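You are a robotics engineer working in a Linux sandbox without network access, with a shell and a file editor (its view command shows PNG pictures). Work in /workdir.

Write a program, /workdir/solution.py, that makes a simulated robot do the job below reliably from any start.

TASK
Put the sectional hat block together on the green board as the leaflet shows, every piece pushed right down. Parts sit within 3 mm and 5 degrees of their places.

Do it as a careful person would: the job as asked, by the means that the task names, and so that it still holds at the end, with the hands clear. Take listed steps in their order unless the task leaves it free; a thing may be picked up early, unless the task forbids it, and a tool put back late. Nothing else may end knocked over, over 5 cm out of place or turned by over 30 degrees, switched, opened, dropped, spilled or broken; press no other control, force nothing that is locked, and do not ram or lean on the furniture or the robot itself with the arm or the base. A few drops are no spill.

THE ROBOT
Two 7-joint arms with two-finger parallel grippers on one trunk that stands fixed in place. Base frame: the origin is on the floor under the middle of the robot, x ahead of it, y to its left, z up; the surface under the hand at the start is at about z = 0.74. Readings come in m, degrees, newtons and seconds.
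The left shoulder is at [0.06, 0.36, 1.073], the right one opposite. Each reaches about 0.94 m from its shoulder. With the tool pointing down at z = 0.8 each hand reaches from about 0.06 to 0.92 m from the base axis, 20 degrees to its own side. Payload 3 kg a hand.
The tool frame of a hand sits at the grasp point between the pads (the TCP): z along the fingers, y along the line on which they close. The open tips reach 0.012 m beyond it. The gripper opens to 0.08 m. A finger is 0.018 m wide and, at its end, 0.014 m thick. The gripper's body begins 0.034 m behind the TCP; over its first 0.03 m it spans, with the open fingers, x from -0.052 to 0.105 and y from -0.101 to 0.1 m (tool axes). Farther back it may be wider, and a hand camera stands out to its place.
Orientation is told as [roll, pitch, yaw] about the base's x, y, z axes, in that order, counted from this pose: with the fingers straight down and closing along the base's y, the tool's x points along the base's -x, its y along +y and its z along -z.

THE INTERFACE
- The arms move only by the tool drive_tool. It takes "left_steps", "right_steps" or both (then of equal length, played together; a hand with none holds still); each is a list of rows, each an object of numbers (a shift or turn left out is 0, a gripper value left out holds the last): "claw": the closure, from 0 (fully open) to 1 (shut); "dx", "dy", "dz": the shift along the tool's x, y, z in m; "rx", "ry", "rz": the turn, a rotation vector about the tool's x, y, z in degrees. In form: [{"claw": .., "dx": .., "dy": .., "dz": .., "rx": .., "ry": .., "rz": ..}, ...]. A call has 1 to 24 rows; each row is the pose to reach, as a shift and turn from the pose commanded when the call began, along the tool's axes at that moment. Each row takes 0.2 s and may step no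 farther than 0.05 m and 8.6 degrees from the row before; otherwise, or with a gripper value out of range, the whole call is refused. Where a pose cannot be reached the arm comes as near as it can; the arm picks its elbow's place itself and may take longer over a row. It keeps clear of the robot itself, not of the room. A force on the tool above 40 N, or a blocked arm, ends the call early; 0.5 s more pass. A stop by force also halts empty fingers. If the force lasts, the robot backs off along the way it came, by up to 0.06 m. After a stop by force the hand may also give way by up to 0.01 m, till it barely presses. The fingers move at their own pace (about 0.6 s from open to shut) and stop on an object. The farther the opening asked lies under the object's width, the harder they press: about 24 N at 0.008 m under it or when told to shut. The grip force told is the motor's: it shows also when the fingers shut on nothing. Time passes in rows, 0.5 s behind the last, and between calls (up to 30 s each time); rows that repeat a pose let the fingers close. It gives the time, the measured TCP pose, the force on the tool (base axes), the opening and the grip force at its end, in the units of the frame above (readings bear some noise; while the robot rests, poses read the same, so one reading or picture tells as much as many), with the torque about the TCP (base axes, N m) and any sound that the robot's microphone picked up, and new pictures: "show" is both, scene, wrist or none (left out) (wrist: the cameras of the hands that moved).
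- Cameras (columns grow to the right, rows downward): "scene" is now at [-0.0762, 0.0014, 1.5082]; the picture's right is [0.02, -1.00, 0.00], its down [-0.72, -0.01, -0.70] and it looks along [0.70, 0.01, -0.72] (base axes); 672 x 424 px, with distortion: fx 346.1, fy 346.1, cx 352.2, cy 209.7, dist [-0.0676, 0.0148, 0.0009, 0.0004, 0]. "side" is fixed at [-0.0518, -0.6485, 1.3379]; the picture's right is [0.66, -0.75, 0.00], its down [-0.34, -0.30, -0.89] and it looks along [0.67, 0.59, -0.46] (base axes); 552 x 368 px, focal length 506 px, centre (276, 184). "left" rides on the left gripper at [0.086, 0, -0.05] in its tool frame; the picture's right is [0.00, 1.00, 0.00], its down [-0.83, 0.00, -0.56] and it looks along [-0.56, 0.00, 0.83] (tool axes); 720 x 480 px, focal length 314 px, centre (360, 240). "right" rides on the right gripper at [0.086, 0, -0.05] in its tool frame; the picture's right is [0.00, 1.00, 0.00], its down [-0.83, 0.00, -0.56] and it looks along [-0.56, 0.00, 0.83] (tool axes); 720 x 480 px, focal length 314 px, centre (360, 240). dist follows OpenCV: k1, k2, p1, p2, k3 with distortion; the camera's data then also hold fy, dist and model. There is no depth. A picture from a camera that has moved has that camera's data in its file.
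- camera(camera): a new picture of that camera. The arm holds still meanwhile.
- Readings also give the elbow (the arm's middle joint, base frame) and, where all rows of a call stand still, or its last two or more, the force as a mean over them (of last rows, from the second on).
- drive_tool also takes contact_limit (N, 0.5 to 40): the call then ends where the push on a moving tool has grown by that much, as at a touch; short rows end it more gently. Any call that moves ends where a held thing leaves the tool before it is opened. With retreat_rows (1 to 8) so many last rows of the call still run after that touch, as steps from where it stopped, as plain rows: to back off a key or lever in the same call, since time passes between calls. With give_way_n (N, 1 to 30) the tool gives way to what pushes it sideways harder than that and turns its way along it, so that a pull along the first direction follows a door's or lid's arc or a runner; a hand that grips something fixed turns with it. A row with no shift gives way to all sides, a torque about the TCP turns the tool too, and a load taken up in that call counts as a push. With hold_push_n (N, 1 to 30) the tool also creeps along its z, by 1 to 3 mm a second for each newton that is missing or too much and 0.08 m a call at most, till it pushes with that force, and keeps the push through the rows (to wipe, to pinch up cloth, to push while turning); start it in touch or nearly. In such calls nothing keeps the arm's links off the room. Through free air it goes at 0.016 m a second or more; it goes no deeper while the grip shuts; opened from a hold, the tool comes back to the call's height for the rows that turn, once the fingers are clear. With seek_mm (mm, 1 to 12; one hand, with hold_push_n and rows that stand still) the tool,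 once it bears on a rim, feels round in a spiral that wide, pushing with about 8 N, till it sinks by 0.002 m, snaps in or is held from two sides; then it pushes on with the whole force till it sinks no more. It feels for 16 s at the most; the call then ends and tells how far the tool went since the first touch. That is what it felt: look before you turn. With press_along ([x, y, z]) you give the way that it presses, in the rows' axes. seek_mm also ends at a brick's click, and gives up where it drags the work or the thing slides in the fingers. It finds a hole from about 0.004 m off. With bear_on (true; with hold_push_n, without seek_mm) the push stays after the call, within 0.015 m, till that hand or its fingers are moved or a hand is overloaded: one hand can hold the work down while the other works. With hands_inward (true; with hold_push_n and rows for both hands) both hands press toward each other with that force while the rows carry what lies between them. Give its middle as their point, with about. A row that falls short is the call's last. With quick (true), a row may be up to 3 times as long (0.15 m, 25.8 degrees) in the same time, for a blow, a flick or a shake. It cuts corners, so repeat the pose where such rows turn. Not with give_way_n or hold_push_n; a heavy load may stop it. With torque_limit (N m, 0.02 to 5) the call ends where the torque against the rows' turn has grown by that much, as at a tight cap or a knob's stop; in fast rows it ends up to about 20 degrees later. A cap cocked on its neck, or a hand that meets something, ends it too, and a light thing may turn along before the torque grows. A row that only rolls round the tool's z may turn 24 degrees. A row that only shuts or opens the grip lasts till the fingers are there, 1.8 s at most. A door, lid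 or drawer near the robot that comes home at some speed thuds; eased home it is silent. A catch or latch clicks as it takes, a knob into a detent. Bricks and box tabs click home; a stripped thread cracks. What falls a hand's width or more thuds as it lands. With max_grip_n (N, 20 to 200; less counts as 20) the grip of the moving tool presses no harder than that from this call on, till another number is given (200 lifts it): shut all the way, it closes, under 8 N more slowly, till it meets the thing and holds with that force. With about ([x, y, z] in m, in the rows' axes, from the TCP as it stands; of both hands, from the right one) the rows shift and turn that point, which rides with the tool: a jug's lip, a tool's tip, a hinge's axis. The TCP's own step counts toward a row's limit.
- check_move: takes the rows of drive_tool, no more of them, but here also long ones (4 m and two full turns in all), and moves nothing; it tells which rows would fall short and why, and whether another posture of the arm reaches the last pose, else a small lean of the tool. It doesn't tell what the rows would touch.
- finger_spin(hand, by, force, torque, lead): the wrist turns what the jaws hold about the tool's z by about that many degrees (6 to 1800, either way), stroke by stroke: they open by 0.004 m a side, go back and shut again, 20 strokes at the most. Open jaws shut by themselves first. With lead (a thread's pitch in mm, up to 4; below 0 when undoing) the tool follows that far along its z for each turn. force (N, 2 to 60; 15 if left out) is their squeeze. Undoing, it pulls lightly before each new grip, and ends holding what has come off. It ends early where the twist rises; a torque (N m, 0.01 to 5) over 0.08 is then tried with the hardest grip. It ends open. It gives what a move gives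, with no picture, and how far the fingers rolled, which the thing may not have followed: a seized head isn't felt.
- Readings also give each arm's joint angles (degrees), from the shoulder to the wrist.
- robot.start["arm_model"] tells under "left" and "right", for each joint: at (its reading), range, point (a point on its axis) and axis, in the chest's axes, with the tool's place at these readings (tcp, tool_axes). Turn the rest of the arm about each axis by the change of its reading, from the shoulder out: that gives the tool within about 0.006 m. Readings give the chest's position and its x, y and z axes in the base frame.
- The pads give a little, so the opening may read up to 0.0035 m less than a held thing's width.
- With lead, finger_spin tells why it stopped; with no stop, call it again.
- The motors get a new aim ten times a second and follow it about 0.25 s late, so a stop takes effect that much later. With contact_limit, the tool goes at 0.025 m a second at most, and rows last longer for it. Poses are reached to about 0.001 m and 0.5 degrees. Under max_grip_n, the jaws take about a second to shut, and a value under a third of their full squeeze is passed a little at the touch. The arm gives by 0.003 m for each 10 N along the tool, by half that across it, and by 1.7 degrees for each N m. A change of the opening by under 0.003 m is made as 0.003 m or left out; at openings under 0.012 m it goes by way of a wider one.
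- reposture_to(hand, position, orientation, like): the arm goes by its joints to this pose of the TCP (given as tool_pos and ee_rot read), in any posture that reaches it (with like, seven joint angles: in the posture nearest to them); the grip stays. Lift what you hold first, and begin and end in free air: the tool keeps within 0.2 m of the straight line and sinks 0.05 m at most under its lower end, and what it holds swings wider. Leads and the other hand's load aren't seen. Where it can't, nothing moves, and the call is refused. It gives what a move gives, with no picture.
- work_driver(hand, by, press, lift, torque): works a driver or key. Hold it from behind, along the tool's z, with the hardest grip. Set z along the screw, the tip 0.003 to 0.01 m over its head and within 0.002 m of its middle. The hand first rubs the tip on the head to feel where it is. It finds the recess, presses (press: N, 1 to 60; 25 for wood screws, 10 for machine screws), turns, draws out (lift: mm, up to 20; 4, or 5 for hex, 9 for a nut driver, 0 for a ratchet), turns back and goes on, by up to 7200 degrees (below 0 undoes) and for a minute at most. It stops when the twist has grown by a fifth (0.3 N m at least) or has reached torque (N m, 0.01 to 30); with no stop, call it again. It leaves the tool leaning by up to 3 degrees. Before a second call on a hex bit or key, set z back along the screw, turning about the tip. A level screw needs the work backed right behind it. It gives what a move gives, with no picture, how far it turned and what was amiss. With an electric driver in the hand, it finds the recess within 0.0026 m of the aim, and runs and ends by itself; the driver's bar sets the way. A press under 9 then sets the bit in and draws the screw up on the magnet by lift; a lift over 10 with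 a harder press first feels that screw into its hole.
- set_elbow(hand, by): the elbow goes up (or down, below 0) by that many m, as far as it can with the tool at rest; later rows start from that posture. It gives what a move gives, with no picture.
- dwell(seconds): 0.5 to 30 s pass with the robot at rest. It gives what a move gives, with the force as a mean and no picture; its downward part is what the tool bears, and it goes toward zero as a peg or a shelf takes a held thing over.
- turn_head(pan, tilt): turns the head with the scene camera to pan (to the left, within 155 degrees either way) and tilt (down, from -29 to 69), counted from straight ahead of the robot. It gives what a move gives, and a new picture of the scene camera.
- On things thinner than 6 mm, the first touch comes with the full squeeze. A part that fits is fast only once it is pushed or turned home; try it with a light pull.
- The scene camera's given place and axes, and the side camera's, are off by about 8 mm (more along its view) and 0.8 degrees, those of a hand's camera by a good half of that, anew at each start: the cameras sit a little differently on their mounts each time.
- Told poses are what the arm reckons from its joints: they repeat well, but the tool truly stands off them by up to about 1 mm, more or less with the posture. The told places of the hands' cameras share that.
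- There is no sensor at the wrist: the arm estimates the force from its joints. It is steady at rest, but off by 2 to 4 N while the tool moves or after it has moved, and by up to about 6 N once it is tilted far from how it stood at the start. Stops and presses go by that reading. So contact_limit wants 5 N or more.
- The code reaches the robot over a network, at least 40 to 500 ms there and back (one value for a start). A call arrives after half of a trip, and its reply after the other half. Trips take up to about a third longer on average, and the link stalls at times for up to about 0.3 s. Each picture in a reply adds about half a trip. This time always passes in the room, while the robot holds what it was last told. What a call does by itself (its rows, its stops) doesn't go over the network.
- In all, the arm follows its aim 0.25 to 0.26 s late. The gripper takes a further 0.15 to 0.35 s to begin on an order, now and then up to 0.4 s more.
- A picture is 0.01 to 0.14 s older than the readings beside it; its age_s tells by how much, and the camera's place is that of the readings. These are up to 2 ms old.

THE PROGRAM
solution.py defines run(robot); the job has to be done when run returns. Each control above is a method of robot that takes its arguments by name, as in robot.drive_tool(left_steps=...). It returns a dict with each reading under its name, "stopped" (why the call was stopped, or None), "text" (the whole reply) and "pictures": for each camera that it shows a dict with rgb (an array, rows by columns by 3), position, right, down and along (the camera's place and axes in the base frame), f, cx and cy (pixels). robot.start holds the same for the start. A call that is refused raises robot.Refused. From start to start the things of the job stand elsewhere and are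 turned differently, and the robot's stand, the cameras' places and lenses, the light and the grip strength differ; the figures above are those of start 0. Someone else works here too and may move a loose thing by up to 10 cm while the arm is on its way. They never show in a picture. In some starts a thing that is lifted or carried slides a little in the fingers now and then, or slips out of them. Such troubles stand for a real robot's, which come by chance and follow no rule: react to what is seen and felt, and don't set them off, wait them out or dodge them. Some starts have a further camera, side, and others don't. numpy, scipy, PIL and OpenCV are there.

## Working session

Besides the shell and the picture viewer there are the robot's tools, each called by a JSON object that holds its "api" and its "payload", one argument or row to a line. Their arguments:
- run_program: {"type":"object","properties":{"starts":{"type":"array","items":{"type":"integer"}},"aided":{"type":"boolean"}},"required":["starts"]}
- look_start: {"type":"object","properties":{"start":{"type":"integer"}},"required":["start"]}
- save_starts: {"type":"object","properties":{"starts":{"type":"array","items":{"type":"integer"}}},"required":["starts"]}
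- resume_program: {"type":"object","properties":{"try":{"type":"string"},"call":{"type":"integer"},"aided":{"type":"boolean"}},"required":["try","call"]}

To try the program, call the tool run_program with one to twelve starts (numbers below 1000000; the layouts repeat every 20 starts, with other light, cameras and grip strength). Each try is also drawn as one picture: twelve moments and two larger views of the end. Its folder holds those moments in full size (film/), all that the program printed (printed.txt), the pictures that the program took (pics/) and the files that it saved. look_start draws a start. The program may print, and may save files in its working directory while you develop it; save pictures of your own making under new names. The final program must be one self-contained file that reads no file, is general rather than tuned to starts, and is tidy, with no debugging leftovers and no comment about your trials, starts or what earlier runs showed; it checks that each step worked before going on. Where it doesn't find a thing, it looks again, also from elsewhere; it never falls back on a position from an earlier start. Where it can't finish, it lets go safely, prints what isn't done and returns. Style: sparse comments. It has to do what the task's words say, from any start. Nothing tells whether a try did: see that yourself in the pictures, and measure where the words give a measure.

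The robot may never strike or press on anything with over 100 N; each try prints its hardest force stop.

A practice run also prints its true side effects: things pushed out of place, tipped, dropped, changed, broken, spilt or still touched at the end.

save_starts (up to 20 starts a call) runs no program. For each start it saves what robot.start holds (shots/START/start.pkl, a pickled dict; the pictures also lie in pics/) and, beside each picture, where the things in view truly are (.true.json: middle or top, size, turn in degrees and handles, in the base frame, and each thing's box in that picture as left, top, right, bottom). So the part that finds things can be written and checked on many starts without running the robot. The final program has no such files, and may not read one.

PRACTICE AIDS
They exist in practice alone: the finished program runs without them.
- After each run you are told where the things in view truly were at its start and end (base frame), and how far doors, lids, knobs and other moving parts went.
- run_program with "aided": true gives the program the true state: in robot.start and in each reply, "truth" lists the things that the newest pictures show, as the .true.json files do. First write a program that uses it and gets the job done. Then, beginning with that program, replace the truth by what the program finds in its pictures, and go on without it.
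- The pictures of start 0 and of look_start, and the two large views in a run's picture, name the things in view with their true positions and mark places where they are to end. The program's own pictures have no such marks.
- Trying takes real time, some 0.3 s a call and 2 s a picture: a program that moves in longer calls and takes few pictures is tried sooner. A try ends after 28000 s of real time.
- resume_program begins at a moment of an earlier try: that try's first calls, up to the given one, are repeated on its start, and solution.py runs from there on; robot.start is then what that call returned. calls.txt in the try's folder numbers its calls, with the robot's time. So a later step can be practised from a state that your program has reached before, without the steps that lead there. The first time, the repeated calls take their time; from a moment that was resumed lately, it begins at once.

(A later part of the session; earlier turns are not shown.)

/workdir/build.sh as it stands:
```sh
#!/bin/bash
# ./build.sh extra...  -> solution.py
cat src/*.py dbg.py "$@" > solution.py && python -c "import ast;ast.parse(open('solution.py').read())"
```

```bash
cd /workdir; cat src/f_arm.py src/g_plan.py
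```

```text
class Trouble(Exception):
    """A step did not work out; place is where to look for a piece that fell."""

    def __init__(self, text, place=None):
        super().__init__(text)
        self.place = place


class Arm:
    def __init__(self, robot, side):
        self.robot, self.side = robot, side
        self.sign = 1 if side == "left" else -1
        self.mount = np.eye(4)
        self.balance = 1.0
        self.board = None
        self.load = None
        self.stopped = None
        self.avoided = []
        self.read(robot.start)
        self.camera = inverse(self.pose) @ View(robot.start["pictures"][side]).told
        self.shoulder = np.add(robot.start["chest position"], robot.start["arm_model"][side]["point"][0])
        self.rest = shift(0.36, 0.48 * self.sign, 1.02) @ stance()

    def read(self, reply):
        roll, pitch, yaw = reply[self.side + "_ee_rot"]
        self.pose = self.aim = shift(*reply[self.side + "_tool_pos"]) @ stance(yaw, pitch, roll)
        self.force = np.array(reply[self.side + "_force"])
        self.opening = reply[self.side + "_opening"]
        self.joints = reply[self.side + "_joint angles"]
        self.reply = reply

    def strain(self, poses):
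        """A cost that grows as the arm nears its full stretch or the end of its last joint."""
        axis = poses[..., :3, 2]
        back = self.shoulder - poses[..., :3, 3] + 0.207 * axis
        toward = unit(back - dots(back, axis)[..., None] * axis)
        stretch = np.linalg.norm(back - 0.088 * toward, axis=-1)
        spin = np.degrees(np.arctan2(dots(toward, poses[..., :3, 1]), dots(toward, poses[..., :3, 0])))
        spin = np.abs(wrap(spin + 45 * self.sign))
        cost = (np.maximum(stretch - 0.685, 0) / 0.012) ** 2 + (np.maximum(spin - 120, 0) / 16) ** 2
        for pose in self.avoided:
            cost = cost + 8 * (np.abs((poses - pose) / [0.15, 0.15, 0.15, 0.012]).max((-1, -2)) < 1)
        return np.where((stretch < 0.713) & (stretch > 0.17) & (spin < 152), cost, np.inf)

    def angles(self, pose):
        """Yaw, pitch and roll, with the yaw on the branch that the last joint can reach."""
        roll, pitch, yaw = Rotation.from_matrix((pose @ TOOL_DOWN)[:3, :3]).as_euler("xyz", degrees=True)
        x, y = pose[:2, 3] - self.shoulder[:2]
        middle = np.degrees(np.arctan2(y, x)) - 45 * self.sign
        return np.array([middle + wrap(yaw - middle), pitch, roll])

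    def drive(self, poses, opening=None, **options):
        """Plays the poses as rows; tells whether they ran through without a stop."""
        for first in range(0, len(poses), 24):
            batch, back = poses[first:first + 24], inverse(self.aim)
            rows = [dict(zip(("dx", "dy", "dz", "rx", "ry", "rz"), untwist(back @ p).tolist())) for p in batch]
            if opening is not None:
                for row in rows:
                    row["claw"] = float(np.clip(1 - opening / 0.08, 0, 1))
            self.read(self.robot.drive_tool(**{self.side + "_steps": rows}, **options))
            self.stopped = self.reply["stopped"]
            self.check_load()
            if self.stopped or not self.is_at(batch[-1]):
                break
            if self.is_at(batch[-1], 0.002, 1.0):
                self.aim = batch[-1] @ twist(0.3 * untwist(inverse(batch[-1]) @ self.pose))
        return not self.stopped

    def check_load(self):
        if self.load and self.reply[self.side + "_gripper_force"] < 8:
            self.read(self.robot.dwell(seconds=1.5))
        if self.load and self.opening < self.load.width / 2:
            name, self.load = self.load.piece.shape.name, None
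            raise Trouble(f"the {name} slipped out of the fingers", self.pose[:2, 3])

    def line(self, start, goal, step):
        """Poses on the straight way to the goal, with a soft beginning and end."""
        first, last = (np.r_[p[:3, 3], self.angles(p)] for p in (start, goal))
        change = last - first
        count = int(max(np.linalg.norm(change[:3]) / step, np.linalg.norm(change[3:]) / 7)) + 1
        shares = np.r_[0.4, np.arange(1, count), count - 0.4, count] / count if count > 2 else np.arange(count) + 1.0
        return [shift(*x[:3]) @ stance(*x[3:]) for x in first + shares[:, None] / shares[-1] * change]

    def is_at(self, goal, within=0.005, degrees=2.0):
        return is_near(self.pose, goal, within, degrees)

    def move(self, goal, step=0.03, opening=None, **options):
        """Goes straight to the goal; tells whether it arrived."""
        for _ in range(3):
            if not self.drive(self.line(self.aim, goal, step), opening, **options):
                return False
            if self.is_at(goal):
                return True
        return False

    def go(self, goal, step=0.03, opening=None, **options):
        if not self.move(goal, step, opening, **options):
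            self.avoided.append(goal)
            raise Trouble(f"the {self.side} hand did not get through: {self.stopped or 'out of reach'}")

    def lift_elbow(self):
        """Long moves let the elbow wander sideways; this brings it back up."""
        x, y, _ = unit((self.pose[:3, 3] - 0.207 * self.pose[:3, 2] - self.shoulder) * [1, 1, 0])
        if abs(np.dot(self.reply[self.side + "_elbow"] - self.shoulder, [-y, x, 0])) > 0.06:
            self.read(self.robot.set_elbow(hand=self.side, by=0.3))

    def is_twisted(self):
        return abs(self.joints[2]) > 55

    def park(self, relief):
        """Goes to the resting place and takes the arm's natural posture there."""
        if not self.is_at(self.rest, 0.02, 10):
            try:
                self.travel(relief, self.rest)
            except Trouble:
                if self.pose[2, 3] < 0.9:
                    raise
        if abs(self.joints[2]) > 20 or not self.is_at(self.rest, 0.02, 10):
            self.read(self.robot.reposture_to(hand=self.side, position=self.rest[:3, 3].tolist(), orientation=[0, 0, 0],
                                              like=[-20, -40, 0, 160, 0, 65, -20]))

    def rise(self, height):
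        self.go(shift(z=height) @ self.aim, 0.015)

    def grip(self, opening):
        self.drive([self.aim] * 2, opening)

    def look(self):
        view = View(self.robot.camera(camera=self.side)["pictures"][self.side], self.mount, self.balance)
        view.tool = view.told @ inverse(self.camera)
        for corners in finger_corners(self.opening):
            grown = corners + 0.0015 * np.sign(corners - corners.mean(0))
            view.solids.append((hull_planes(grown), view.tool))
            cv2.fillConvexPoly(view.fingers, cv2.convexHull(view.project(apply(view.tool, grown)).astype(np.int32)), 1)
        return view

    def viewpoint(self, relief, target, distance, yaw, pitch):
        """A free and reachable tool pose, near the wished yaw and pitch, that looks at the target."""
        sight = np.array([-np.sin(np.radians(22)), 0, np.cos(np.radians(22))])
        offsets = np.array(list(product(range(-180, 180, 15), range(-30, 31, 10), (0, 0.05, 0.1))))
        poses = np.array([shift(*target) @ stance(yaw + a, pitch + b)
                          @ shift(*(-(distance + c) * sight - self.camera[:3, 3])) for a, b, c in offsets])
        cost = ((offsets / [30, 12, 0.04]) ** 2).sum(1) + self.strain(poses)
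        cost[(relief.clearance(poses, hand_points(0.08)) < 0.012) | (poses[:, 2, 3] < TABLE_Z + 0.11)] = np.inf
        return poses[cost.argmin()] if np.isfinite(cost.min()) else None

    def travel(self, relief, goal, opening=None):
        """Goes up as far as it must, across and down, by the lowest way that is free."""
        points = hand_points(0.08 if opening else self.opening)
        if self.load:
            points = np.vstack([points, apply(self.load.held, self.load.piece.shape.skin)])
        ways = []
        for pull in (0, 0.05, 0.1, 0.2):
            stops = [self.pose.copy(), goal.copy()]
            if pull:
                stops[1:1] = [shift(x=-pull) @ self.pose, shift(x=-pull) @ goal]
            poses = np.array([self.pose] + [p for a, b in zip(stops, stops[1:]) for p in self.line(a, b, 0.01)])
            level = (poses[:, 2, 3] - relief.clearance(poses, points)).max() + 0.012
            for pose in (*stops, *poses):
                pose[2, 3] = max(pose[2, 3], level)
            blocked = np.isinf(self.strain(poses[1:])).mean()
            ways.append((max(level - goal[2, 3], 0) + 0.3 * pull + blocked, stops))
        stops = min(ways, key=lambda way: way[0])[1]
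        for k, stop in enumerate([*stops, goal]):
            if not self.is_at(stop, 0.002, 1.0):
                self.go(stop, 0.03, opening if k else None)
                self.lift_elbow()


class Relief:
    """Heights of all that stands on the table, widened by a few millimetres."""
    CELL = 0.002
    GRID = plane_grid((0.0, -0.9), (1.2, 0.9), 0.0, CELL)

    def __init__(self, board, pieces, slots):
        self.heights = furniture_height(board, self.GRID).astype(np.float32)
        length, width, thickness = BOARD_SIZE
        blocks = [(box_corners((-length / 2, length / 2), (-width / 2, width / 2), (-thickness, 0)), board)]
        blocks += [(box_corners((x - 0.004, x + 0.004), (y - 0.004, y + 0.004), (0, z)), board) for x, y, z in PEGS]
        blocks += [(box_corners((-0.016, 0.016), (-0.046, 0.046), (-SLOT_FLOOR, 0.017)), slot) for slot in slots]
        for corners, pose in blocks:
            self.add(corners, [hull_planes(corners)], pose)
        for piece in pieces:
            self.add(piece.shape.corners, piece.shape.solids, piece.pose)
        disc = cv2.getStructuringElement(cv2.MORPH_ELLIPSE, (5, 5))
        self.heights = cv2.dilate(self.heights, disc)
        self.wider = cv2.dilate(self.heights, disc)

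    def cells(self, points):
        index = ((points[..., :2] - self.GRID[0, 0, :2]) / self.CELL + 0.5).astype(int)
        return np.clip(index, 0, np.array(self.heights.shape) - 1)

    def add(self, corners, solids, pose):
        cells = self.cells(apply(pose, corners))
        window = tuple(slice(a, b + 1) for a, b in zip(cells.min(0), cells.max(0)))
        for planes in solids:
            bottom, top = chords(planes @ inverse(pose), self.GRID[window], UP)
            self.heights[window] = np.maximum(self.heights[window], np.where(top > bottom, top, 0))

    def clearance(self, poses, points, wide=False):
        """How far each pose could sink before one of its points touches something."""
        world = apply(poses, points)
        cells = self.cells(world)
        return (world[..., 2] - (self.wider if wide else self.heights)[cells[..., 0], cells[..., 1]]).min(-1)


# An ending holds a cost for each grasp; its seat is None where the piece is only set down on the table.
Ending = namedtuple("Ending", "arm goal seat costs")
# With a skew the hand comes askew and the piece turns into it; air is the piece's pose for a handover.
Plan = namedtuple("Plan", "cost piece arm grasp skew ending air", defaults=[None] * 6)
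Load = namedtuple("Load", "piece held width")
SKEWS = (np.eye(4), turn(z=15), turn(z=-15), turn(x=10), turn(x=-10))
NO_PLAN = Plan(np.inf)


def cheapest(plans):
    return min(plans, key=lambda plan: plan.cost, default=NO_PLAN)


def slip_way(goal, rock, early=0.012):
    """Poses in which a slip enters its gap edge first, which nudges the wedge to the middle, and then
    dips into the brim with one end (rock: 1 or -1) before the other. The table is in mm and degrees."""
    #       out  along  up  lean  rock
    table = [(7, 0, 81, 20, 0), (7, 0, 74.3, 20, 0), (-2, 0, 71.3, 20, 0), (-2, 0, 69, 10, 0), (-1.2, 0, 65, 0, 0),
             (0, 0, 46, 0, 0), (0, -4, 30, 0, 7), (0, -4, 17, 0, 7), (0, 2, 17, 0, 7), (0, 2, 16, 0, 0),
             (0, 0, 1000 * early, 0, 0)]
    steps = [np.interp(np.linspace(0, 10, 31), range(11), column) for column in np.array(table).T]
    corner = shift(-0.003, 0.071 * rock)
    return [goal @ shift(out / 1000, rock * along / 1000, up / 1000) @ corner @ turn(-rock * dip, -lean) @ inverse(corner)
            for out, along, up, lean, dip in zip(*steps)]


def way_out(tools):
    """The steepest direction in which the open fingers slide off a piece."""
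    closing = tools[..., :3, 1]
    return unit(UP - closing * closing[..., 2:])


def finger_room(skew):
    return 0.024 if skew else 0.012


def pose_costs(arm, tools):
    tilt = tilt_of(tools @ TOOL_DOWN)
    return np.where(tilt < 64, (tilt / 25) ** 2 + arm.strain(tools), np.inf)


def pick_costs(arm, relief, shape, pose, skew=0):
    """What each grasp costs on a piece at the pose; the relief is without that piece."""
    tools = pose @ shape.grasps @ SKEWS[skew]
    cost = shape.costs / 2 + pose_costs(arm, tools) + 6 * bool(skew)
    cost[bool(skew) & (shape.widths + finger_room(skew) > 0.085)] = np.inf
    away = way_out(pose @ shape.grasps)
    checks = [(0, False, np.inf)] + [(back, False, np.inf) for back in (0.015, 0.04) if tilt_of(pose) > 3] + [(0, True, 1)]
    for back, wide, price in checks:
        usable = np.nonzero(cost < 40)[0]
        room = relief.clearance(moved(tools[usable], back * away[usable]), hand_points(shape.widths[usable] + finger_room(skew)), wide)
        cost[usable[room < 0.001]] += price
    return np.where(cost < 40, cost, np.inf)


def release_height(relief, tools, width):
    """How far above its place a piece has to be let go, for the hand to stay clear."""
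    return np.maximum(0.001 - relief.clearance(tools, hand_points(width + 0.008)), 0)


def seat_costs(arm, relief, shape, goal):
    tools = goal @ shape.grasps
    cost = shape.costs / 2 + pose_costs(arm, tools)
    if shape is SLIP:
        cost += np.min([arm.strain(np.array(slip_way(goal, rock))[::3, None] @ shape.grasps).max(0) for rock in (-1, 1)], 0)
    usable = np.isfinite(cost)
    early = release_height(relief, tools[usable], shape.widths[usable])
    cost[usable] += np.where(early > shape.drop, np.inf, early / 0.005)
    return cost


def free_spots(board, relief, shape):
    """Poses on the bare table in front of the board in which the piece has room around it."""
    reach = np.linalg.norm(shape.corners[:, :2], axis=1).max() + 0.02
    disc = plane_grid((-reach, -reach), (reach + 0.001, reach + 0.001), 0.001, 0.008).reshape(-1, 3)
    disc = disc[np.linalg.norm(disc[:, :2], axis=1) <= reach]
    spots = [shift(x, y, TABLE_Z) for x, y, _ in apply(board, box_corners(np.arange(-0.28, 0, 0.02), np.arange(-0.4, 0.41, 0.04), [0]))]
    spots = [spot for spot in spots if relief.clearance(spot, disc) > 0]
    wishes = apply(board, [(-0.22, y, 0) for y in (0, -0.15, 0.15)])
    return [min(spots, key=lambda spot: np.linalg.norm(spot[:3, 3] - wish)) @ turn(z=yaw)
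            for wish in wishes if spots for yaw in range(0, 360, 30)]


def hands_gap(first, first_width, second, second_width):
    """How far two hands on one piece keep apart, also while one of them comes or goes."""
    relative = inverse(first) @ second
    first_width, second_width = first_width + 0.01, second_width + 0.01
    return np.minimum(hand_gap(apply(relative, hand_points(second_width)), first_width),
                      hand_gap(apply(inverse(relative), hand_points(first_width)), second_width))


class Planner:
    """Finds the cheapest next move for one loose piece: straight to a seat, by way of the table,
    or from hand to hand."""

    def __init__(self, arms, board, relief, piece):
        self.arms, self.board, self.relief, self.piece, self.shape = arms, board, relief, piece, piece.shape
        self.taking = {arm: np.array([pick_costs(arm, relief, self.shape, piece.pose, skew) for skew in range(len(SKEWS))])
                       for arm in arms}
        self.spots = None

    def plan(self, seat):
        goals = [(arm, seat_pose(arm.board, self.shape, seat + flip))
                 for arm in self.arms for flip in ((0, 180) if self.shape is WEDGE else (0,))]
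        endings = [Ending(arm, goal, seat, seat_costs(arm, self.relief, self.shape, goal)) for arm, goal in goals]
        least = min(ending.costs.min() for ending in endings)
        plan = cheapest(map(self.with_one_hand, endings))
        if plan.cost > least + 6 and self.shape is not SLIP:
            endings += self.table_endings(endings)
            plan = cheapest(map(self.with_one_hand, endings))
        if plan.cost > least + 30:
            plan = cheapest([plan, *(self.with_handover(arm, endings) for arm in self.arms)])
        return plan

    def table_endings(self, seatings):
        if self.spots is None:
            self.spots = [(spot, {arm: pick_costs(arm, self.relief, self.shape, spot) for arm in self.arms})
                          for spot in free_spots(self.board, self.relief, self.shape)]
        return [Ending(arm, spot, None, there[arm] + 5 + min((there[end.arm] + end.costs).min() for end in seatings))
                for spot, there in self.spots for arm in self.arms]

    def with_one_hand(self, ending):
        cost = self.taking[ending.arm] + ending.costs
        skew, grasp = np.unravel_index(cost.argmin(), cost.shape)
        return Plan(cost.min(), self.piece, ending.arm, grasp, skew, ending)

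    def with_handover(self, giver, endings):
        grasps, widths = self.shape.grasps, self.shape.widths
        endings = [ending for ending in endings if ending.arm is not giver]
        onward = np.array([ending.costs for ending in endings])
        cost = self.taking[giver].min(0)[:, None] + onward.min(0) + self.shape.costs[:, None] / 2
        between = np.degrees(np.arccos(np.clip(grasps[:, :3, 2] @ grasps[:, :3, 2].T, -1, 1)))
        cost[(between < 50) | (between > 125)] = np.inf
        pairs = np.argsort((cost + (between / 50) ** 2).ravel())[:min(np.isfinite(cost).sum(), 30000)]
        plans = []
        for start in range(0, len(pairs), 500):
            first, second = np.unravel_index(pairs[start:start + 500], cost.shape)
            gaps = hands_gap(grasps[first], widths[first], grasps[second], widths[second])
            for a, b, gap in zip(first[gaps > 0.001], second[gaps > 0.001], gaps[gaps > 0.001]):
                ending = endings[onward[:, b].argmin()]
                extra, air = self.meeting(giver, a, ending.arm, b)
                extra += 15 + max(0.01 - gap, 0) / 0.002
                plans.append(Plan(cost[a, b] + extra, self.piece, giver, a, self.taking[giver][:, a].argmin(), ending, air))
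            if sum(np.isfinite(plan.cost) for plan in plans) > 150:
                break
        return cheapest(plans)

    def meeting(self, giver, first, taker, second):
        """The piece's best pose in the air for two grasps, each hand coming from its own side, and its cost."""
        tools = self.shape.grasps[[first, second]]
        up, left = -unit(tools[0, :3, 2] + tools[1, :3, 2]), giver.sign * unit(tools[1, :3, 2] - tools[0, :3, 2])
        frame = shift(*tools[:, :3, 3].mean(0))
        frame[:3, :3] = np.column_stack([np.cross(left, up), left, up])
        poses = MEETINGS @ inverse(frame)
        cost = MEETING_COSTS.copy()
        for arm, tool in zip((giver, taker), tools):
            cost += pose_costs(arm, poses @ tool)
        for k in np.argsort(cost)[:np.isfinite(cost).sum()]:
            if min(self.relief.clearance(poses[k] @ tools, hand_points(0.08)).min(),
                   self.relief.clearance(poses[k], self.shape.skin)) > 0.02:
                return cost[k], poses[k]
        return np.inf, None


MEETING_GRID = box_corners((0.42, 0.48), (0.87, 0.92), range(-45, 46, 15))
MEETINGS = np.array([flat_pose(x, 0, z, yaw) for x, z, yaw in MEETING_GRID])
MEETING_COSTS = (((MEETING_GRID - [0.42, 0.87, 0]) / [0.1, 0.05, 25]) ** 2).sum(1)
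```

```bash
cd /workdir; cat src/h_job.py aid.py dbg.py
```

```text
class Bench:
    """What is known of the board and the pieces, and the looking that it takes."""

    def __init__(self, robot):
        self.robot = robot
        self.arms = [Arm(robot, "left"), Arm(robot, "right")]
        self.board = None
        self.pieces = []
        self.slots = []

    def relief(self, without=None):
        return Relief(self.board, [p for p in self.pieces if p is not without], self.slots)

    def solids(self, without=None):
        return [solid for p in self.pieces if p is not without for solid in p.solids()]

    def seated(self):
        return [p for p in self.pieces if p.seat is not None]

    def loose(self, shape):
        return [p for p in self.pieces if p.shape is shape and p.seat is None]

    def open_seats(self, shape):
        return [seat for seat in shape.seats if all(p.shape is not shape or p.seat != seat for p in self.pieces)]

    def missing(self):
        """The kinds of the pieces whose places are not known, the most distinct first."""
        return [shape for shape in (END, LONG_BRIM, SHORT_BRIM, SIDE, SLIP, WEDGE)
                for _ in shape.seats[sum(p.shape is shape for p in self.pieces):]]

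    def use(self, arm):
        """Clears the way for one arm."""
        for other in self.arms:
            if other is not arm or other.is_twisted():
                other.park(self.relief(other.load and other.load.piece))

    def look_around(self, arm, target, distance, wishes):
        self.use(arm)
        relief, views = self.relief(), []
        for yaw, pitch in wishes:
            pose = arm.viewpoint(relief, target, distance, yaw * arm.sign, pitch)
            if pose is not None:
                arm.travel(relief, pose, 0.08)
                views.append(arm.look())
        return views

    def find_board(self):
        for arm in self.arms:
            arm.go(shift(z=max(0, 1.04 - arm.pose[2, 3])) @ arm.pose)
            arm.go(arm.rest)
        score, self.board = search_board(View(self.robot.camera(camera="scene")["pictures"]["scene"]), (0.35, -0.4), (0.9, 0.4))
        log("scene", round(score, 2), fmt(self.board))
        for arm in self.arms:
            views = self.look_around(arm, self.board[:3, 3], 0.3, [(0, 0)])
            score, self.board = search_board(views[0], self.board[:2, 3] - 0.08, self.board[:2, 3] + 0.08)
            views += self.look_around(arm, self.board[:3, 3], 0.25, [(0, -15), (-75, 10), (-150, 12)])
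            arm.mount, arm.board, share = calibrate(views, self.board)
            self.board, arm.balance = arm.board, table_tint(views, arm.board)
            log(arm.side, mm(untwist(arm.mount)), fmt(arm.board), round(score, 2), round(share, 2))
            self.survey(arm)

    def survey(self, arm):
        views = []
        for aside, wishes in ((0.28, [(-150, 15), (-75, 15), (0, 15)]), (0.44, [(45, 5), (-30, 20), (-105, 15)])):
            views += self.look_around(arm, self.board[:3, 3] + [-0.05, aside * arm.sign, 0.03], 0.32, wishes)
        self.detect(views, self.board[:2, 3] + [-0.05, 0.36 * arm.sign], 0.3, False)

    def scan(self, place):
        """Searches the surroundings of a place."""
        arm = min(self.arms, key=lambda arm: np.linalg.norm(arm.shoulder[:2] - place))
        wishes = [(45, 10), (-30, 25), (-100, 25), (-165, 20), (-60, -20)]
        self.detect(self.look_around(arm, np.r_[place, TABLE_Z + 0.03], 0.28, wishes), place, 0.2, True)

    def search(self, place):
        """Scans a place, then more and more of the table until all pieces are found."""
        self.scan(place)
        grid = apply(self.board, box_corners((-0.2, 0), (-0.42, -0.21, 0, 0.21, 0.42), [0]))[:, :2]
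        for spot in sorted(grid, key=lambda spot: np.linalg.norm(spot - place)):
            if self.missing():
                self.scan(spot)

    def detect(self, views, middle, reach, tumbled):
        """Forgets loose pieces that have left their places, and finds the missing ones."""
        if len(views) < 3:
            return
        for piece in [p for p in self.pieces if p.seat is None and np.abs(p.core()[:2] - middle).max() < reach]:
            if sum(view.contains(view.project(piece.core()), 40) for view in views) >= 3:
                if fit_piece(piece.shape, piece.pose, views, NUDGED, (0.003, 0.002), self.solids(piece))[1] < 0.35:
                    log("  forget", piece.shape.name, fmt(piece.pose))
                    self.pieces.remove(piece)
        hull = Hull(views, self.board, middle - reach, middle + reach)
        for piece in self.pieces:
            hull.erase(piece)
        for shape in self.missing():
            seats = [seat_pose(self.board, shape, seat) for seat in self.open_seats(shape)]
            seats = [seat for seat in seats if np.abs(seat[:2, 3] - middle).max() < reach]
            pose, support = locate(shape, hull, views, self.solids(), self.relief() if tumbled else None, seats)
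            if support > 0.45:
                self.pieces.append(Piece(shape, pose))
                hull.erase(self.pieces[-1])
                self.found(self.pieces[-1], support, views)
        slots = [p.pose for p in self.loose(SLIP) if p.stands()]
        self.slots = slots if len(slots) >= len(self.slots) else self.slots


class Job(Bench):
    def __init__(self, robot):
        super().__init__(robot)
        self.piece = None
        self.trouble_spot = None
        self.presses = Counter()

    def plan(self, shape):
        """The next move for a kind of piece; one that has fallen comes first."""
        loose, seats, plans = self.loose(shape), self.open_seats(shape), {}
        for piece in loose:
            planner = Planner(self.arms, self.board, self.relief(piece), piece)
            plans.update({(piece, seat): planner.plan(seat) for seat in seats})
        pairings = [[plans[pair] for pair in zip(loose, order)] for order in permutations(seats)]
        pairing = min(pairings, key=lambda pairing: sum(min(plan.cost, 200) for plan in pairing))
        pairing = [plan for plan in pairing if np.isfinite(plan.cost)]
        if not pairing:
            raise Trouble(f"no {shape.name} is where a hand can take it")
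        return min(pairing, key=lambda plan: (plan.piece.stands(), plan.cost))

    def pick(self, plan):
        arm, piece, shape = plan.arm, plan.piece, plan.piece.shape
        grasp = shape.grasps[plan.grasp]
        tool, away = grasp @ SKEWS[plan.skew], way_out(piece.pose @ grasp)
        self.use(arm)
        relief, backs = self.relief(), np.arange(0.01, 0.15, 0.004)
        room = relief.clearance(moved(piece.pose @ tool, np.outer(backs, away))[:, None], hand_points(np.array([0, 0.03, 0.06, 0.08])))
        back = backs[np.argmax(np.minimum(room.min(1), 0.009))]
        arm.travel(relief, moved(piece.pose @ tool, (back + 0.08) * away), 0.08)
        views, pose = [], piece.pose
        for extra in (0.08, 0.005):
            arm.go(moved(pose @ tool, (back + extra) * away))
            views.append(arm.look())
            pose = self.refit(piece, views)
        piece.pose = pose
        self.take(arm, piece, plan.grasp, plan.skew, back * away)

    def refit(self, piece, views, hands=()):
        """The pose of a piece that is about to be taken."""
        others, frame = [*self.solids(piece), *hands], shift(*piece.core())
        spread = FLAT if piece.rests() else NUDGED
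        pose, _ = fit_piece(piece.shape, piece.pose, views, spread, (0.005, 0.003, 0.0015, 0.001), others, frame)
        _, support = fit_piece(piece.shape, pose, views[-1:], spread, (0.002, 0.001), others, frame)
        log("  pre", mm(untwist(inverse(piece.pose) @ pose)), round(support, 2))
        if support < 0.38:
            raise Trouble(f"the {piece.shape.name} is no longer in its place")
        return pose

    def take(self, arm, piece, grasp, skew, offset):
        """Slides the fingers over the piece from the offset and closes them."""
        shape, width = piece.shape, piece.shape.widths[grasp]
        tool = piece.pose @ shape.grasps[grasp] @ SKEWS[skew]
        arm.go(moved(tool, offset), opening=width + finger_room(skew))
        arm.grip(width + finger_room(skew))
        arm.go(tool, 0.005, contact_limit=12)
        arm.grip(0)
        if not max(width - 0.005, 0.003) < arm.opening < width + 0.003:
            arm.avoided.append(tool)
            raise Trouble(f"the fingers did not close on the {shape.name}")
        view = arm.look()
        pose, support = fit_piece(shape, view.tool @ SKEWS[skew] @ inverse(view.tool) @ piece.pose, [view],
                                  (0.0007, 0.003, 0.0007, 0.7, 0.5, 3), (0.003, 0.002, 0.001, 0.001), self.solids(piece), view.tool)
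        log("  shut", mm(untwist(inverse(piece.pose) @ pose)), round(support, 2), arm.opening)
        arm.load = Load(piece, inverse(view.tool) @ pose, arm.opening)

    def refit_load(self, arm):
        """Looks how the piece sits in the fingers now, for it may have slid or swung between the pads."""
        piece, held, width = arm.load
        view = arm.look()
        pose, support = fit_piece(piece.shape, view.tool @ held, [view], (0.0007, 0.0004, 0.0007, 0.7, 1.5, 0.7),
                                  (0.002, 0.001, 0.001), frame=view.tool)
        fits = [fit_piece(piece.shape, view.tool @ shift(x, 0, z) @ turn(y=angle) @ held, [view],
                          (0.004, 0.0005, 0.004, 1, 4, 1), (0.005, 0.003, 0.002, 0.001), frame=view.tool)
                for x, z, angle in product((-0.008, 0, 0.008), (0, 0.008), range(-24, 25, 8))]
        other, better = max(fits, key=lambda found: found[1])
        log("  held", mm(untwist(inverse(view.tool) @ pose @ inverse(held))), round(support, 2),
            mm(untwist(inverse(view.tool) @ other @ inverse(held))), round(better, 2), "SLID" * int(better > support + 0.08))
        arm.load = Load(piece, inverse(view.tool) @ (other if better > support + 0.08 else pose), width)
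        self.check_held(arm, view)
        return view

    def hand_over(self, plan):
        giver, taker, piece, shape = plan.arm, plan.ending.arm, plan.piece, plan.piece.shape
        relief = self.relief(piece)
        giver.travel(relief, plan.air @ inverse(giver.load.held))
        view = self.refit_load(giver)
        piece.pose = view.tool @ giver.load.held
        tools = piece.pose @ shape.grasps
        gaps = hands_gap(view.tool, giver.load.width, tools, shape.widths)
        cost = plan.ending.costs + pose_costs(taker, tools) + np.maximum(0.01 - gaps, 0) / 0.002
        cost[(gaps < -0.001) | (tools[:, 1, 2] * taker.sign > 0)] = np.inf
        if np.isinf(cost.min()):
            raise Trouble(f"the {shape.name} cannot be handed over")
        grasp = cost.argmin()
        away = -tools[grasp, :3, 2]
        log("  hand over", round(cost.min(), 1), "gap %.1f" % (gaps[grasp] * 1e3), taker.angles(tools[grasp]).round())
        taker.travel(relief, moved(tools[grasp], 0.1 * away), 0.08)
        try:
            taker.go(moved(tools[grasp], 0.06 * away), 0.015)
            piece.pose = self.refit(piece, [taker.look()], view.solids)
            self.take(taker, piece, grasp, 0, 0.05 * away)
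            giver.load = None
        finally:
            free = giver if taker.load else taker
            free.grip(free.opening + 0.012)
            free.go(free.aim @ shift(z=-0.1), 0.01)
            free.park(relief)
        self.refit_load(taker)
        self.use(taker)

    def line_up(self, ending, hover):
        """Brings the piece to the hovering pose by sight; returns its goal as the last picture shows it."""
        arm, goal = ending.arm, ending.goal
        for _ in range(3):
            view = self.refit_load(arm)
            if ending.seat is not None:
                board, support = fit_board(arm.board, [view], (0.001, 0.001, 0.0003, 0.05, 0.05, 0.3), (0.003, 0.002, 0.001),
                                           self.seated(), Piece(arm.load.piece.shape, view.tool @ arm.load.held).solids())
                log("  board", mm(untwist(inverse(arm.board) @ board)), round(support, 2))
                goal = board @ inverse(arm.board) @ ending.goal if support > 0.3 else ending.goal
            tool = hover @ goal @ inverse(arm.load.held)
            aligned = arm.is_at(tool, 0.003, 2.5)
            arm.go(tool)
            if aligned:
                break
        return goal

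    def lower(self, ending, relief, goal, hover, attempt):
        """Lowers the piece into its place; tells whether it went down."""
        arm, shape, grip = ending.arm, ending.arm.load.piece.shape, inverse(ending.arm.load.held)
        early = release_height(relief, goal @ grip, arm.load.width)
        if shape is SLIP and ending.seat is not None:
            ways = sorted((slip_way(goal, rock, early) for rock in (-1, 1)), key=lambda way: arm.strain(way @ grip).sum())
            way = ways[attempt % 2 if np.isfinite(arm.strain(ways[1] @ grip).sum()) else 0]
            arm.go(way[0] @ grip, 0.01)
        else:
            start, level = hover[:3, 3], shape.entry[1]
            stops = [start] + [(*start[:2], level), (0, 0, level)] * int(start[:2].any()) + [(0, 0, early or -0.001)]
            way = moved(goal, polyline(stops, 24))

        def is_down():
            height = (arm.pose @ arm.load.held)[2, 3] - goal[2, 3]
            log("  down early %.1f" % (early * 1e3), mm(untwist(inverse(goal) @ arm.pose @ arm.load.held)), st(arm))
            return height < min(early + 0.004, shape.drop + 0.003)

        arm.drive([pose @ grip for pose in way], contact_limit=15)
        if ending.seat is None:
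            return True
        if attempt and shape is not SLIP and not is_down():
            arm.drive([arm.aim] * 2, hold_push_n=10, seek_mm=2 + 2 * attempt, press_along=(-arm.aim[2, :3]).tolist())
        return is_down()

    def deliver(self, ending):
        arm, goal = ending.arm, ending.goal
        piece, shape = arm.load.piece, arm.load.piece.shape
        relief = self.relief(piece)
        above = max(-relief.clearance(goal, shape.skin), release_height(relief, goal @ inverse(arm.load.held), arm.load.width))
        if ending.seat is not None and shape in (WEDGE, SLIP):
            above = max(above, CROWN_HEIGHT)
        hover = shift(*goal[:2, 0] * shape.entry[0] * (ending.seat is not None), above + 0.009)
        arm.travel(relief, hover @ goal @ inverse(arm.load.held))
        for attempt in range(4):
            goal = self.line_up(ending, hover)
            if self.lower(ending, relief, goal, hover, attempt):
                break
            arm.rise(hover[2, 3] + goal[2, 3] - (arm.pose @ arm.load.held)[2, 3])
        else:
            raise Trouble(f"the {shape.name} did not go down")
        width, arm.load = arm.load.width, None
        arm.grip(width + ({WEDGE: 0.0012, SLIP: 0.003}.get(shape, 0.008) if ending.seat is not None else 0.008))
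        piece.pose = ending.goal
        arm.rise(max(0.024 + apply(goal, shape.corners)[:, 2].max() - arm.pose[2, 3], 0.01))

    def set_down(self, arm):
        """Puts what the hand holds on the free table, upright if it can."""
        piece, held, width = arm.load
        relief, shape = self.relief(piece), piece.shape
        under_hand = shift(z=-apply(stance() @ held, shape.corners)[:, 2].min()) @ stance() @ held
        goals = np.array([spot @ pose for pose in (np.eye(4), under_hand) for spot in free_spots(self.board, relief, shape)])
        if len(goals):
            tools = goals @ inverse(held)
            cost = pose_costs(arm, tools) + tilt_of(goals) + 1000 * release_height(relief, tools, width)
            if np.isfinite(cost.min()):
                return self.deliver(Ending(arm, goals[cost.argmin()], None, None))
        raise Trouble(f"there is no room for the {shape.name}")

    def press(self, arm, piece, seat):
        """Pushes the piece down with the closed fingertips; tells how far it still stands proud."""
        shape = piece.shape
        x = {LONG_BRIM: 0.0945, SHORT_BRIM: 0.1085, END: 0.052, SIDE: 0.044}.get(shape, shape.radius)
        spot = arm.board @ turn(z=seat) @ shift(x, 0, shape.height)
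        yaw, relief = arm.angles(arm.pose)[0], self.relief()
        offsets = np.array(list(product(range(-180, 180, 15), range(-36, 37, 6))))
        tools = np.array([shift(*spot[:3, 3]) @ shift(z=0.009 * abs(np.sin(np.radians(b)))) @ stance(yaw + a, b)
                          @ shift(z=-0.012) for a, b in offsets])
        cost = ((offsets / [120, 12]) ** 2).sum(1) + arm.strain(tools)
        cost[relief.clearance(tools, HAND_POINTS[HAND_POINTS[:, 2] < 0]) < 0.003] = np.inf
        if np.isinf(cost.min()):
            raise Trouble(f"the {shape.name} is out of reach")
        tool = tools[cost.argmin()]
        arm.travel(relief, shift(z=0.026) @ tool)
        arm.grip(0)
        arm.move(shift(z=-0.003) @ tool, 0.004, contact_limit=15)
        proud = arm.pose[2, 3] - tool[2, 3]
        log("  press", offsets[cost.argmin()], round(proud * 1e3, 1), st(arm))
        if proud > 0.002:
            arm.drive([arm.aim] * 15, hold_push_n=25)
            proud = arm.pose[2, 3] - tool[2, 3]
            log("  push", round(proud * 1e3, 1), st(arm))
        arm.rise(0.025)
        return proud

    def finish(self, arm, piece, seat):
        """Presses the piece home and checks it by touch and by sight."""
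        self.use(arm)
        self.presses[piece.shape, seat] += 1
        proud, goal = self.press(arm, piece, seat), seat_pose(arm.board, piece.shape, seat)
        views = self.look_around(arm, apply(goal, piece.shape.core), 0.2, [(arm.angles(arm.pose)[0] * arm.sign, 10)])
        pose, support = fit_piece(piece.shape, goal, views, (0.002, 0.002, 0.0003, 0.1, 0.1, 2), (0.003, 0.002, 0.001),
                                  self.solids(piece))
        log("  inspect", mm(untwist(inverse(goal) @ pose)), round(support, 2))
        self.check_seated(Piece(piece.shape, goal), views)
        if abs(proud) > 0.0025 or support < 0.3 or not fits_seat(piece.shape, goal, pose):
            raise Trouble(f"the {piece.shape.name} is not down in its place")
        piece.pose, piece.seat = goal, seat

    def advance(self, shape):
        """Makes one move toward seating a kind of piece."""
        for piece, seat in product(self.loose(shape), self.open_seats(shape)):
            goal = seat_pose(self.board, shape, seat)
            if fits_seat(shape, goal, piece.pose, shape.drop + 0.005) and self.presses[shape, seat] < 2:
                self.piece = piece
                return self.finish(min(self.arms, key=lambda arm: np.linalg.norm(arm.shoulder - goal[:3, 3])), piece, seat)
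        plan = self.plan(shape)
        self.describe(plan)
        self.piece = plan.piece
        self.pick(plan)
        if plan.air is not None:
            self.hand_over(plan)
        self.deliver(plan.ending)
        if plan.ending.seat is not None:
            self.finish(plan.ending.arm, plan.piece, plan.ending.seat)

    def free_hands(self):
        for arm in self.arms:
            if not arm.load and arm.pose[2, 3] < TABLE_Z + 0.12:
                if arm.opening > 0.003:
                    arm.grip(arm.opening + 0.01)
                away = way_out(arm.pose)
                arm.go(moved(arm.aim, (TABLE_Z + 0.13 - arm.pose[2, 3]) * away / away[2]), 0.015)
        for arm in self.arms:
            if arm.load:
                self.set_down(arm)

    def recover(self):
        """Frees the hands and finds out anew where things are."""
        self.free_hands()
        if self.piece in self.pieces:
            self.pieces.remove(self.piece)
        self.search(self.trouble_spot)
        self.piece = self.trouble_spot = None

    def build(self):
        self.find_board()
        troubles = 0
        if self.missing():
            self.trouble_spot = self.board[:2, 3] + [-0.05, 0.4 if "brim" in self.missing()[0].name else -0.4]
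        for shape in LEAFLET_ORDER:
            while self.open_seats(shape):
                try:
                    if self.trouble_spot is not None:
                        self.recover()
                    self.advance(shape)
                    self.piece = None
                except Trouble as trouble:
                    troubles += 1
                    log("TROUBLE", trouble)
                    if troubles > 8:
                        return
                    if self.trouble_spot is None:
                        self.trouble_spot = self.board[:2, 3] if trouble.place is None and not self.piece else (
                            self.piece.core()[:2] if trouble.place is None else trouble.place)
        self.use(None)
def near_truth(views,shape,pose,d=.03):
    T=[t for v in views for t in (v.truth or []) if t['name']==shape.name]
    T=[t for t in T if np.linalg.norm(np.array(t['centre'])-apply(pose,[0,0,shape.height/2]))<d]
    return min(T,key=lambda t:np.linalg.norm(np.array(t['centre'])-apply(pose,[0,0,shape.height/2]))) if T else None
def terr(t,shape,pose):
    if t is None: return 'none'
    return 'd %s yaw %.1f tilt %s/%.1f'%(((apply(pose,[0,0,shape.height/2])-t['centre'])*1e3).round(1).tolist(),wrap(yaw_of(pose)-t['yaw']-OFF[shape.name],180 if shape is WEDGE else 360),t['tilt'],tilt_of(pose))
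def found(self,piece,support,views): log('  found',piece.shape.name,fmt(piece.pose),round(support,2),terr(near_truth(views,piece.shape,piece.pose),piece.shape,piece.pose))
def check_held(self,arm,view):
    p=view.tool@arm.load.held;sh=arm.load.piece.shape
    if view.truth: log('    truth',terr(near_truth([view],sh,p),sh,p))
def check_seated(self,piece,views):
    if views and views[0].truth: log('    seated truth',terr(near_truth(views,piece.shape,piece.pose),piece.shape,piece.pose))
Bench.found,Job.check_held,Job.check_seated=found,check_held,check_seated
def run(robot):
    t=time.process_time()
    try:
        JOB.append(Job(Proxy(robot)));JOB[0].build()
    finally:
        pickle.dump(SHOTS,open('shots.pkl','wb'));log('cpu',time.process_time()-t,'seated',len(JOB[0].seated()))


import pickle, time
OFF={'long brim piece':90,'short brim piece':0,'crown end piece':0,'crown side piece':90,'crown wedge':90,'sizing slip':0}
SH={s.name:s for s in LEAFLET_ORDER}
def truth_pose(t): return flat_pose(t['centre'][0],t['centre'][1],t['foot_top_z'][0],t['yaw']+OFF[t['name']])
def fmt(p):
    u=untwist(inverse(flat_pose(*p[:3,3],yaw_of(p)))@p)
    return '(%.1f %.1f %.1f) yaw %.1f tilt %.1f %.1f'%(*(p[:3,3]*1000),yaw_of(p),u[3],u[4])
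def mm(u): return np.round(np.array(u)*[1e3,1e3,1e3,1,1,1],1).tolist()
SHOTS=[];CALLS=[0];JL=open('joints.txt','w')
LOG=open('log.txt','w')
def log(*a): print('[%d]'%CALLS[0],*a,file=LOG,flush=True)
class Proxy:
    def __init__(s,robot): s.r=robot;s.start=robot.start;s.Refused=robot.Refused;s.last=None
    def __getattr__(s,name):
        def f(**kw):
            CALLS[0]+=1;s.last=getattr(s.r,name)(**kw)
            for side in ('left','right'):
                if side+'_steps' in kw or kw.get('hand')==side:
                    JL.write('%d %s %s %s %s %s el %s\n'%(CALLS[0],name[:5],side[0],[round(x*1e3) for x in s.last[side+'_tool_pos']],[round(x) for x in s.last[side+'_ee_rot']],[round(x) for x in s.last[side+'_joint angles']],[round(x*1e3) for x in s.last[side+'_elbow']]));JL.flush()
                    for l in s.last['text'].split('\n'):
                        if l.startswith(side+' hand'): log('   short:',l[:200])
            if s.last['stopped']: log('   stop:',s.last['stopped'][:150])
            snd=[l for l in s.last['text'].split('\n') if not l.startswith(('left','right','chest','head','time','stop','taken'))]
            if snd: log('   text:',str(snd)[:300])
            return s.last
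        return f
def st(arm):
    r=arm.reply
    return 'F %s open %.1f t %.0f'%(r[arm.side+'_force'],arm.opening*1000,r['time_s'])
_look=Arm.look
def look(arm):
    import sys
    v=_look(arm);v.truth=arm.robot.last.get('truth');f=sys._getframe(1)
    tag=f.f_code.co_name
    if tag=='look_around': tag=f.f_back.f_code.co_name
    SHOTS.append(dict(call=CALLS[0],tag=tag,side=arm.side,mount=arm.mount,balance=arm.balance,tool=v.tool,opening=arm.opening,truth=v.truth,board=arm.board,
       load=arm.load and (arm.load.piece.shape.name,arm.load.held),pieces=[(p.shape.name,p.pose,p.seat) for p in JOB[0].pieces]))
    return v
Arm.look=look
JOB=[]
def describe(self,plan):
    G=plan.piece.shape.grasps[plan.grasp];e=plan.ending
    log('==',plan.piece.shape.name,'seat',e.seat,plan.arm.side,'cost %.1f'%plan.cost,'G',(G[:3,3]*1e3).round().astype(int).tolist(),'ax',np.abs(G[:3,1]).argmax(),'tool',plan.arm.angles(plan.piece.pose@G).round().astype(int).tolist(),'skew',plan.skew,'AIR '+fmt(plan.air) if plan.air is not None else '','from',fmt(plan.piece.pose))
Job.describe=describe
_go=Arm.go
def go(arm,goal,*a,**k):
    try: _go(arm,goal,*a,**k)
    except Trouble:
        log('   go failed: at',(arm.pose[:3,3]*1e3).round().tolist(),arm.angles(arm.pose).round().tolist(),'goal',(goal[:3,3]*1e3).round().tolist(),arm.angles(goal).round().tolist(),'strain',arm.strain(arm.pose).round(1),arm.strain(goal).round(1),arm.reply[arm.side+'_joint angles']);raise
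Arm.go=go
```

```bash
cd /workdir; ./build.sh aid.py; python -c "import solution" && echo ok
```

```text
ok
```

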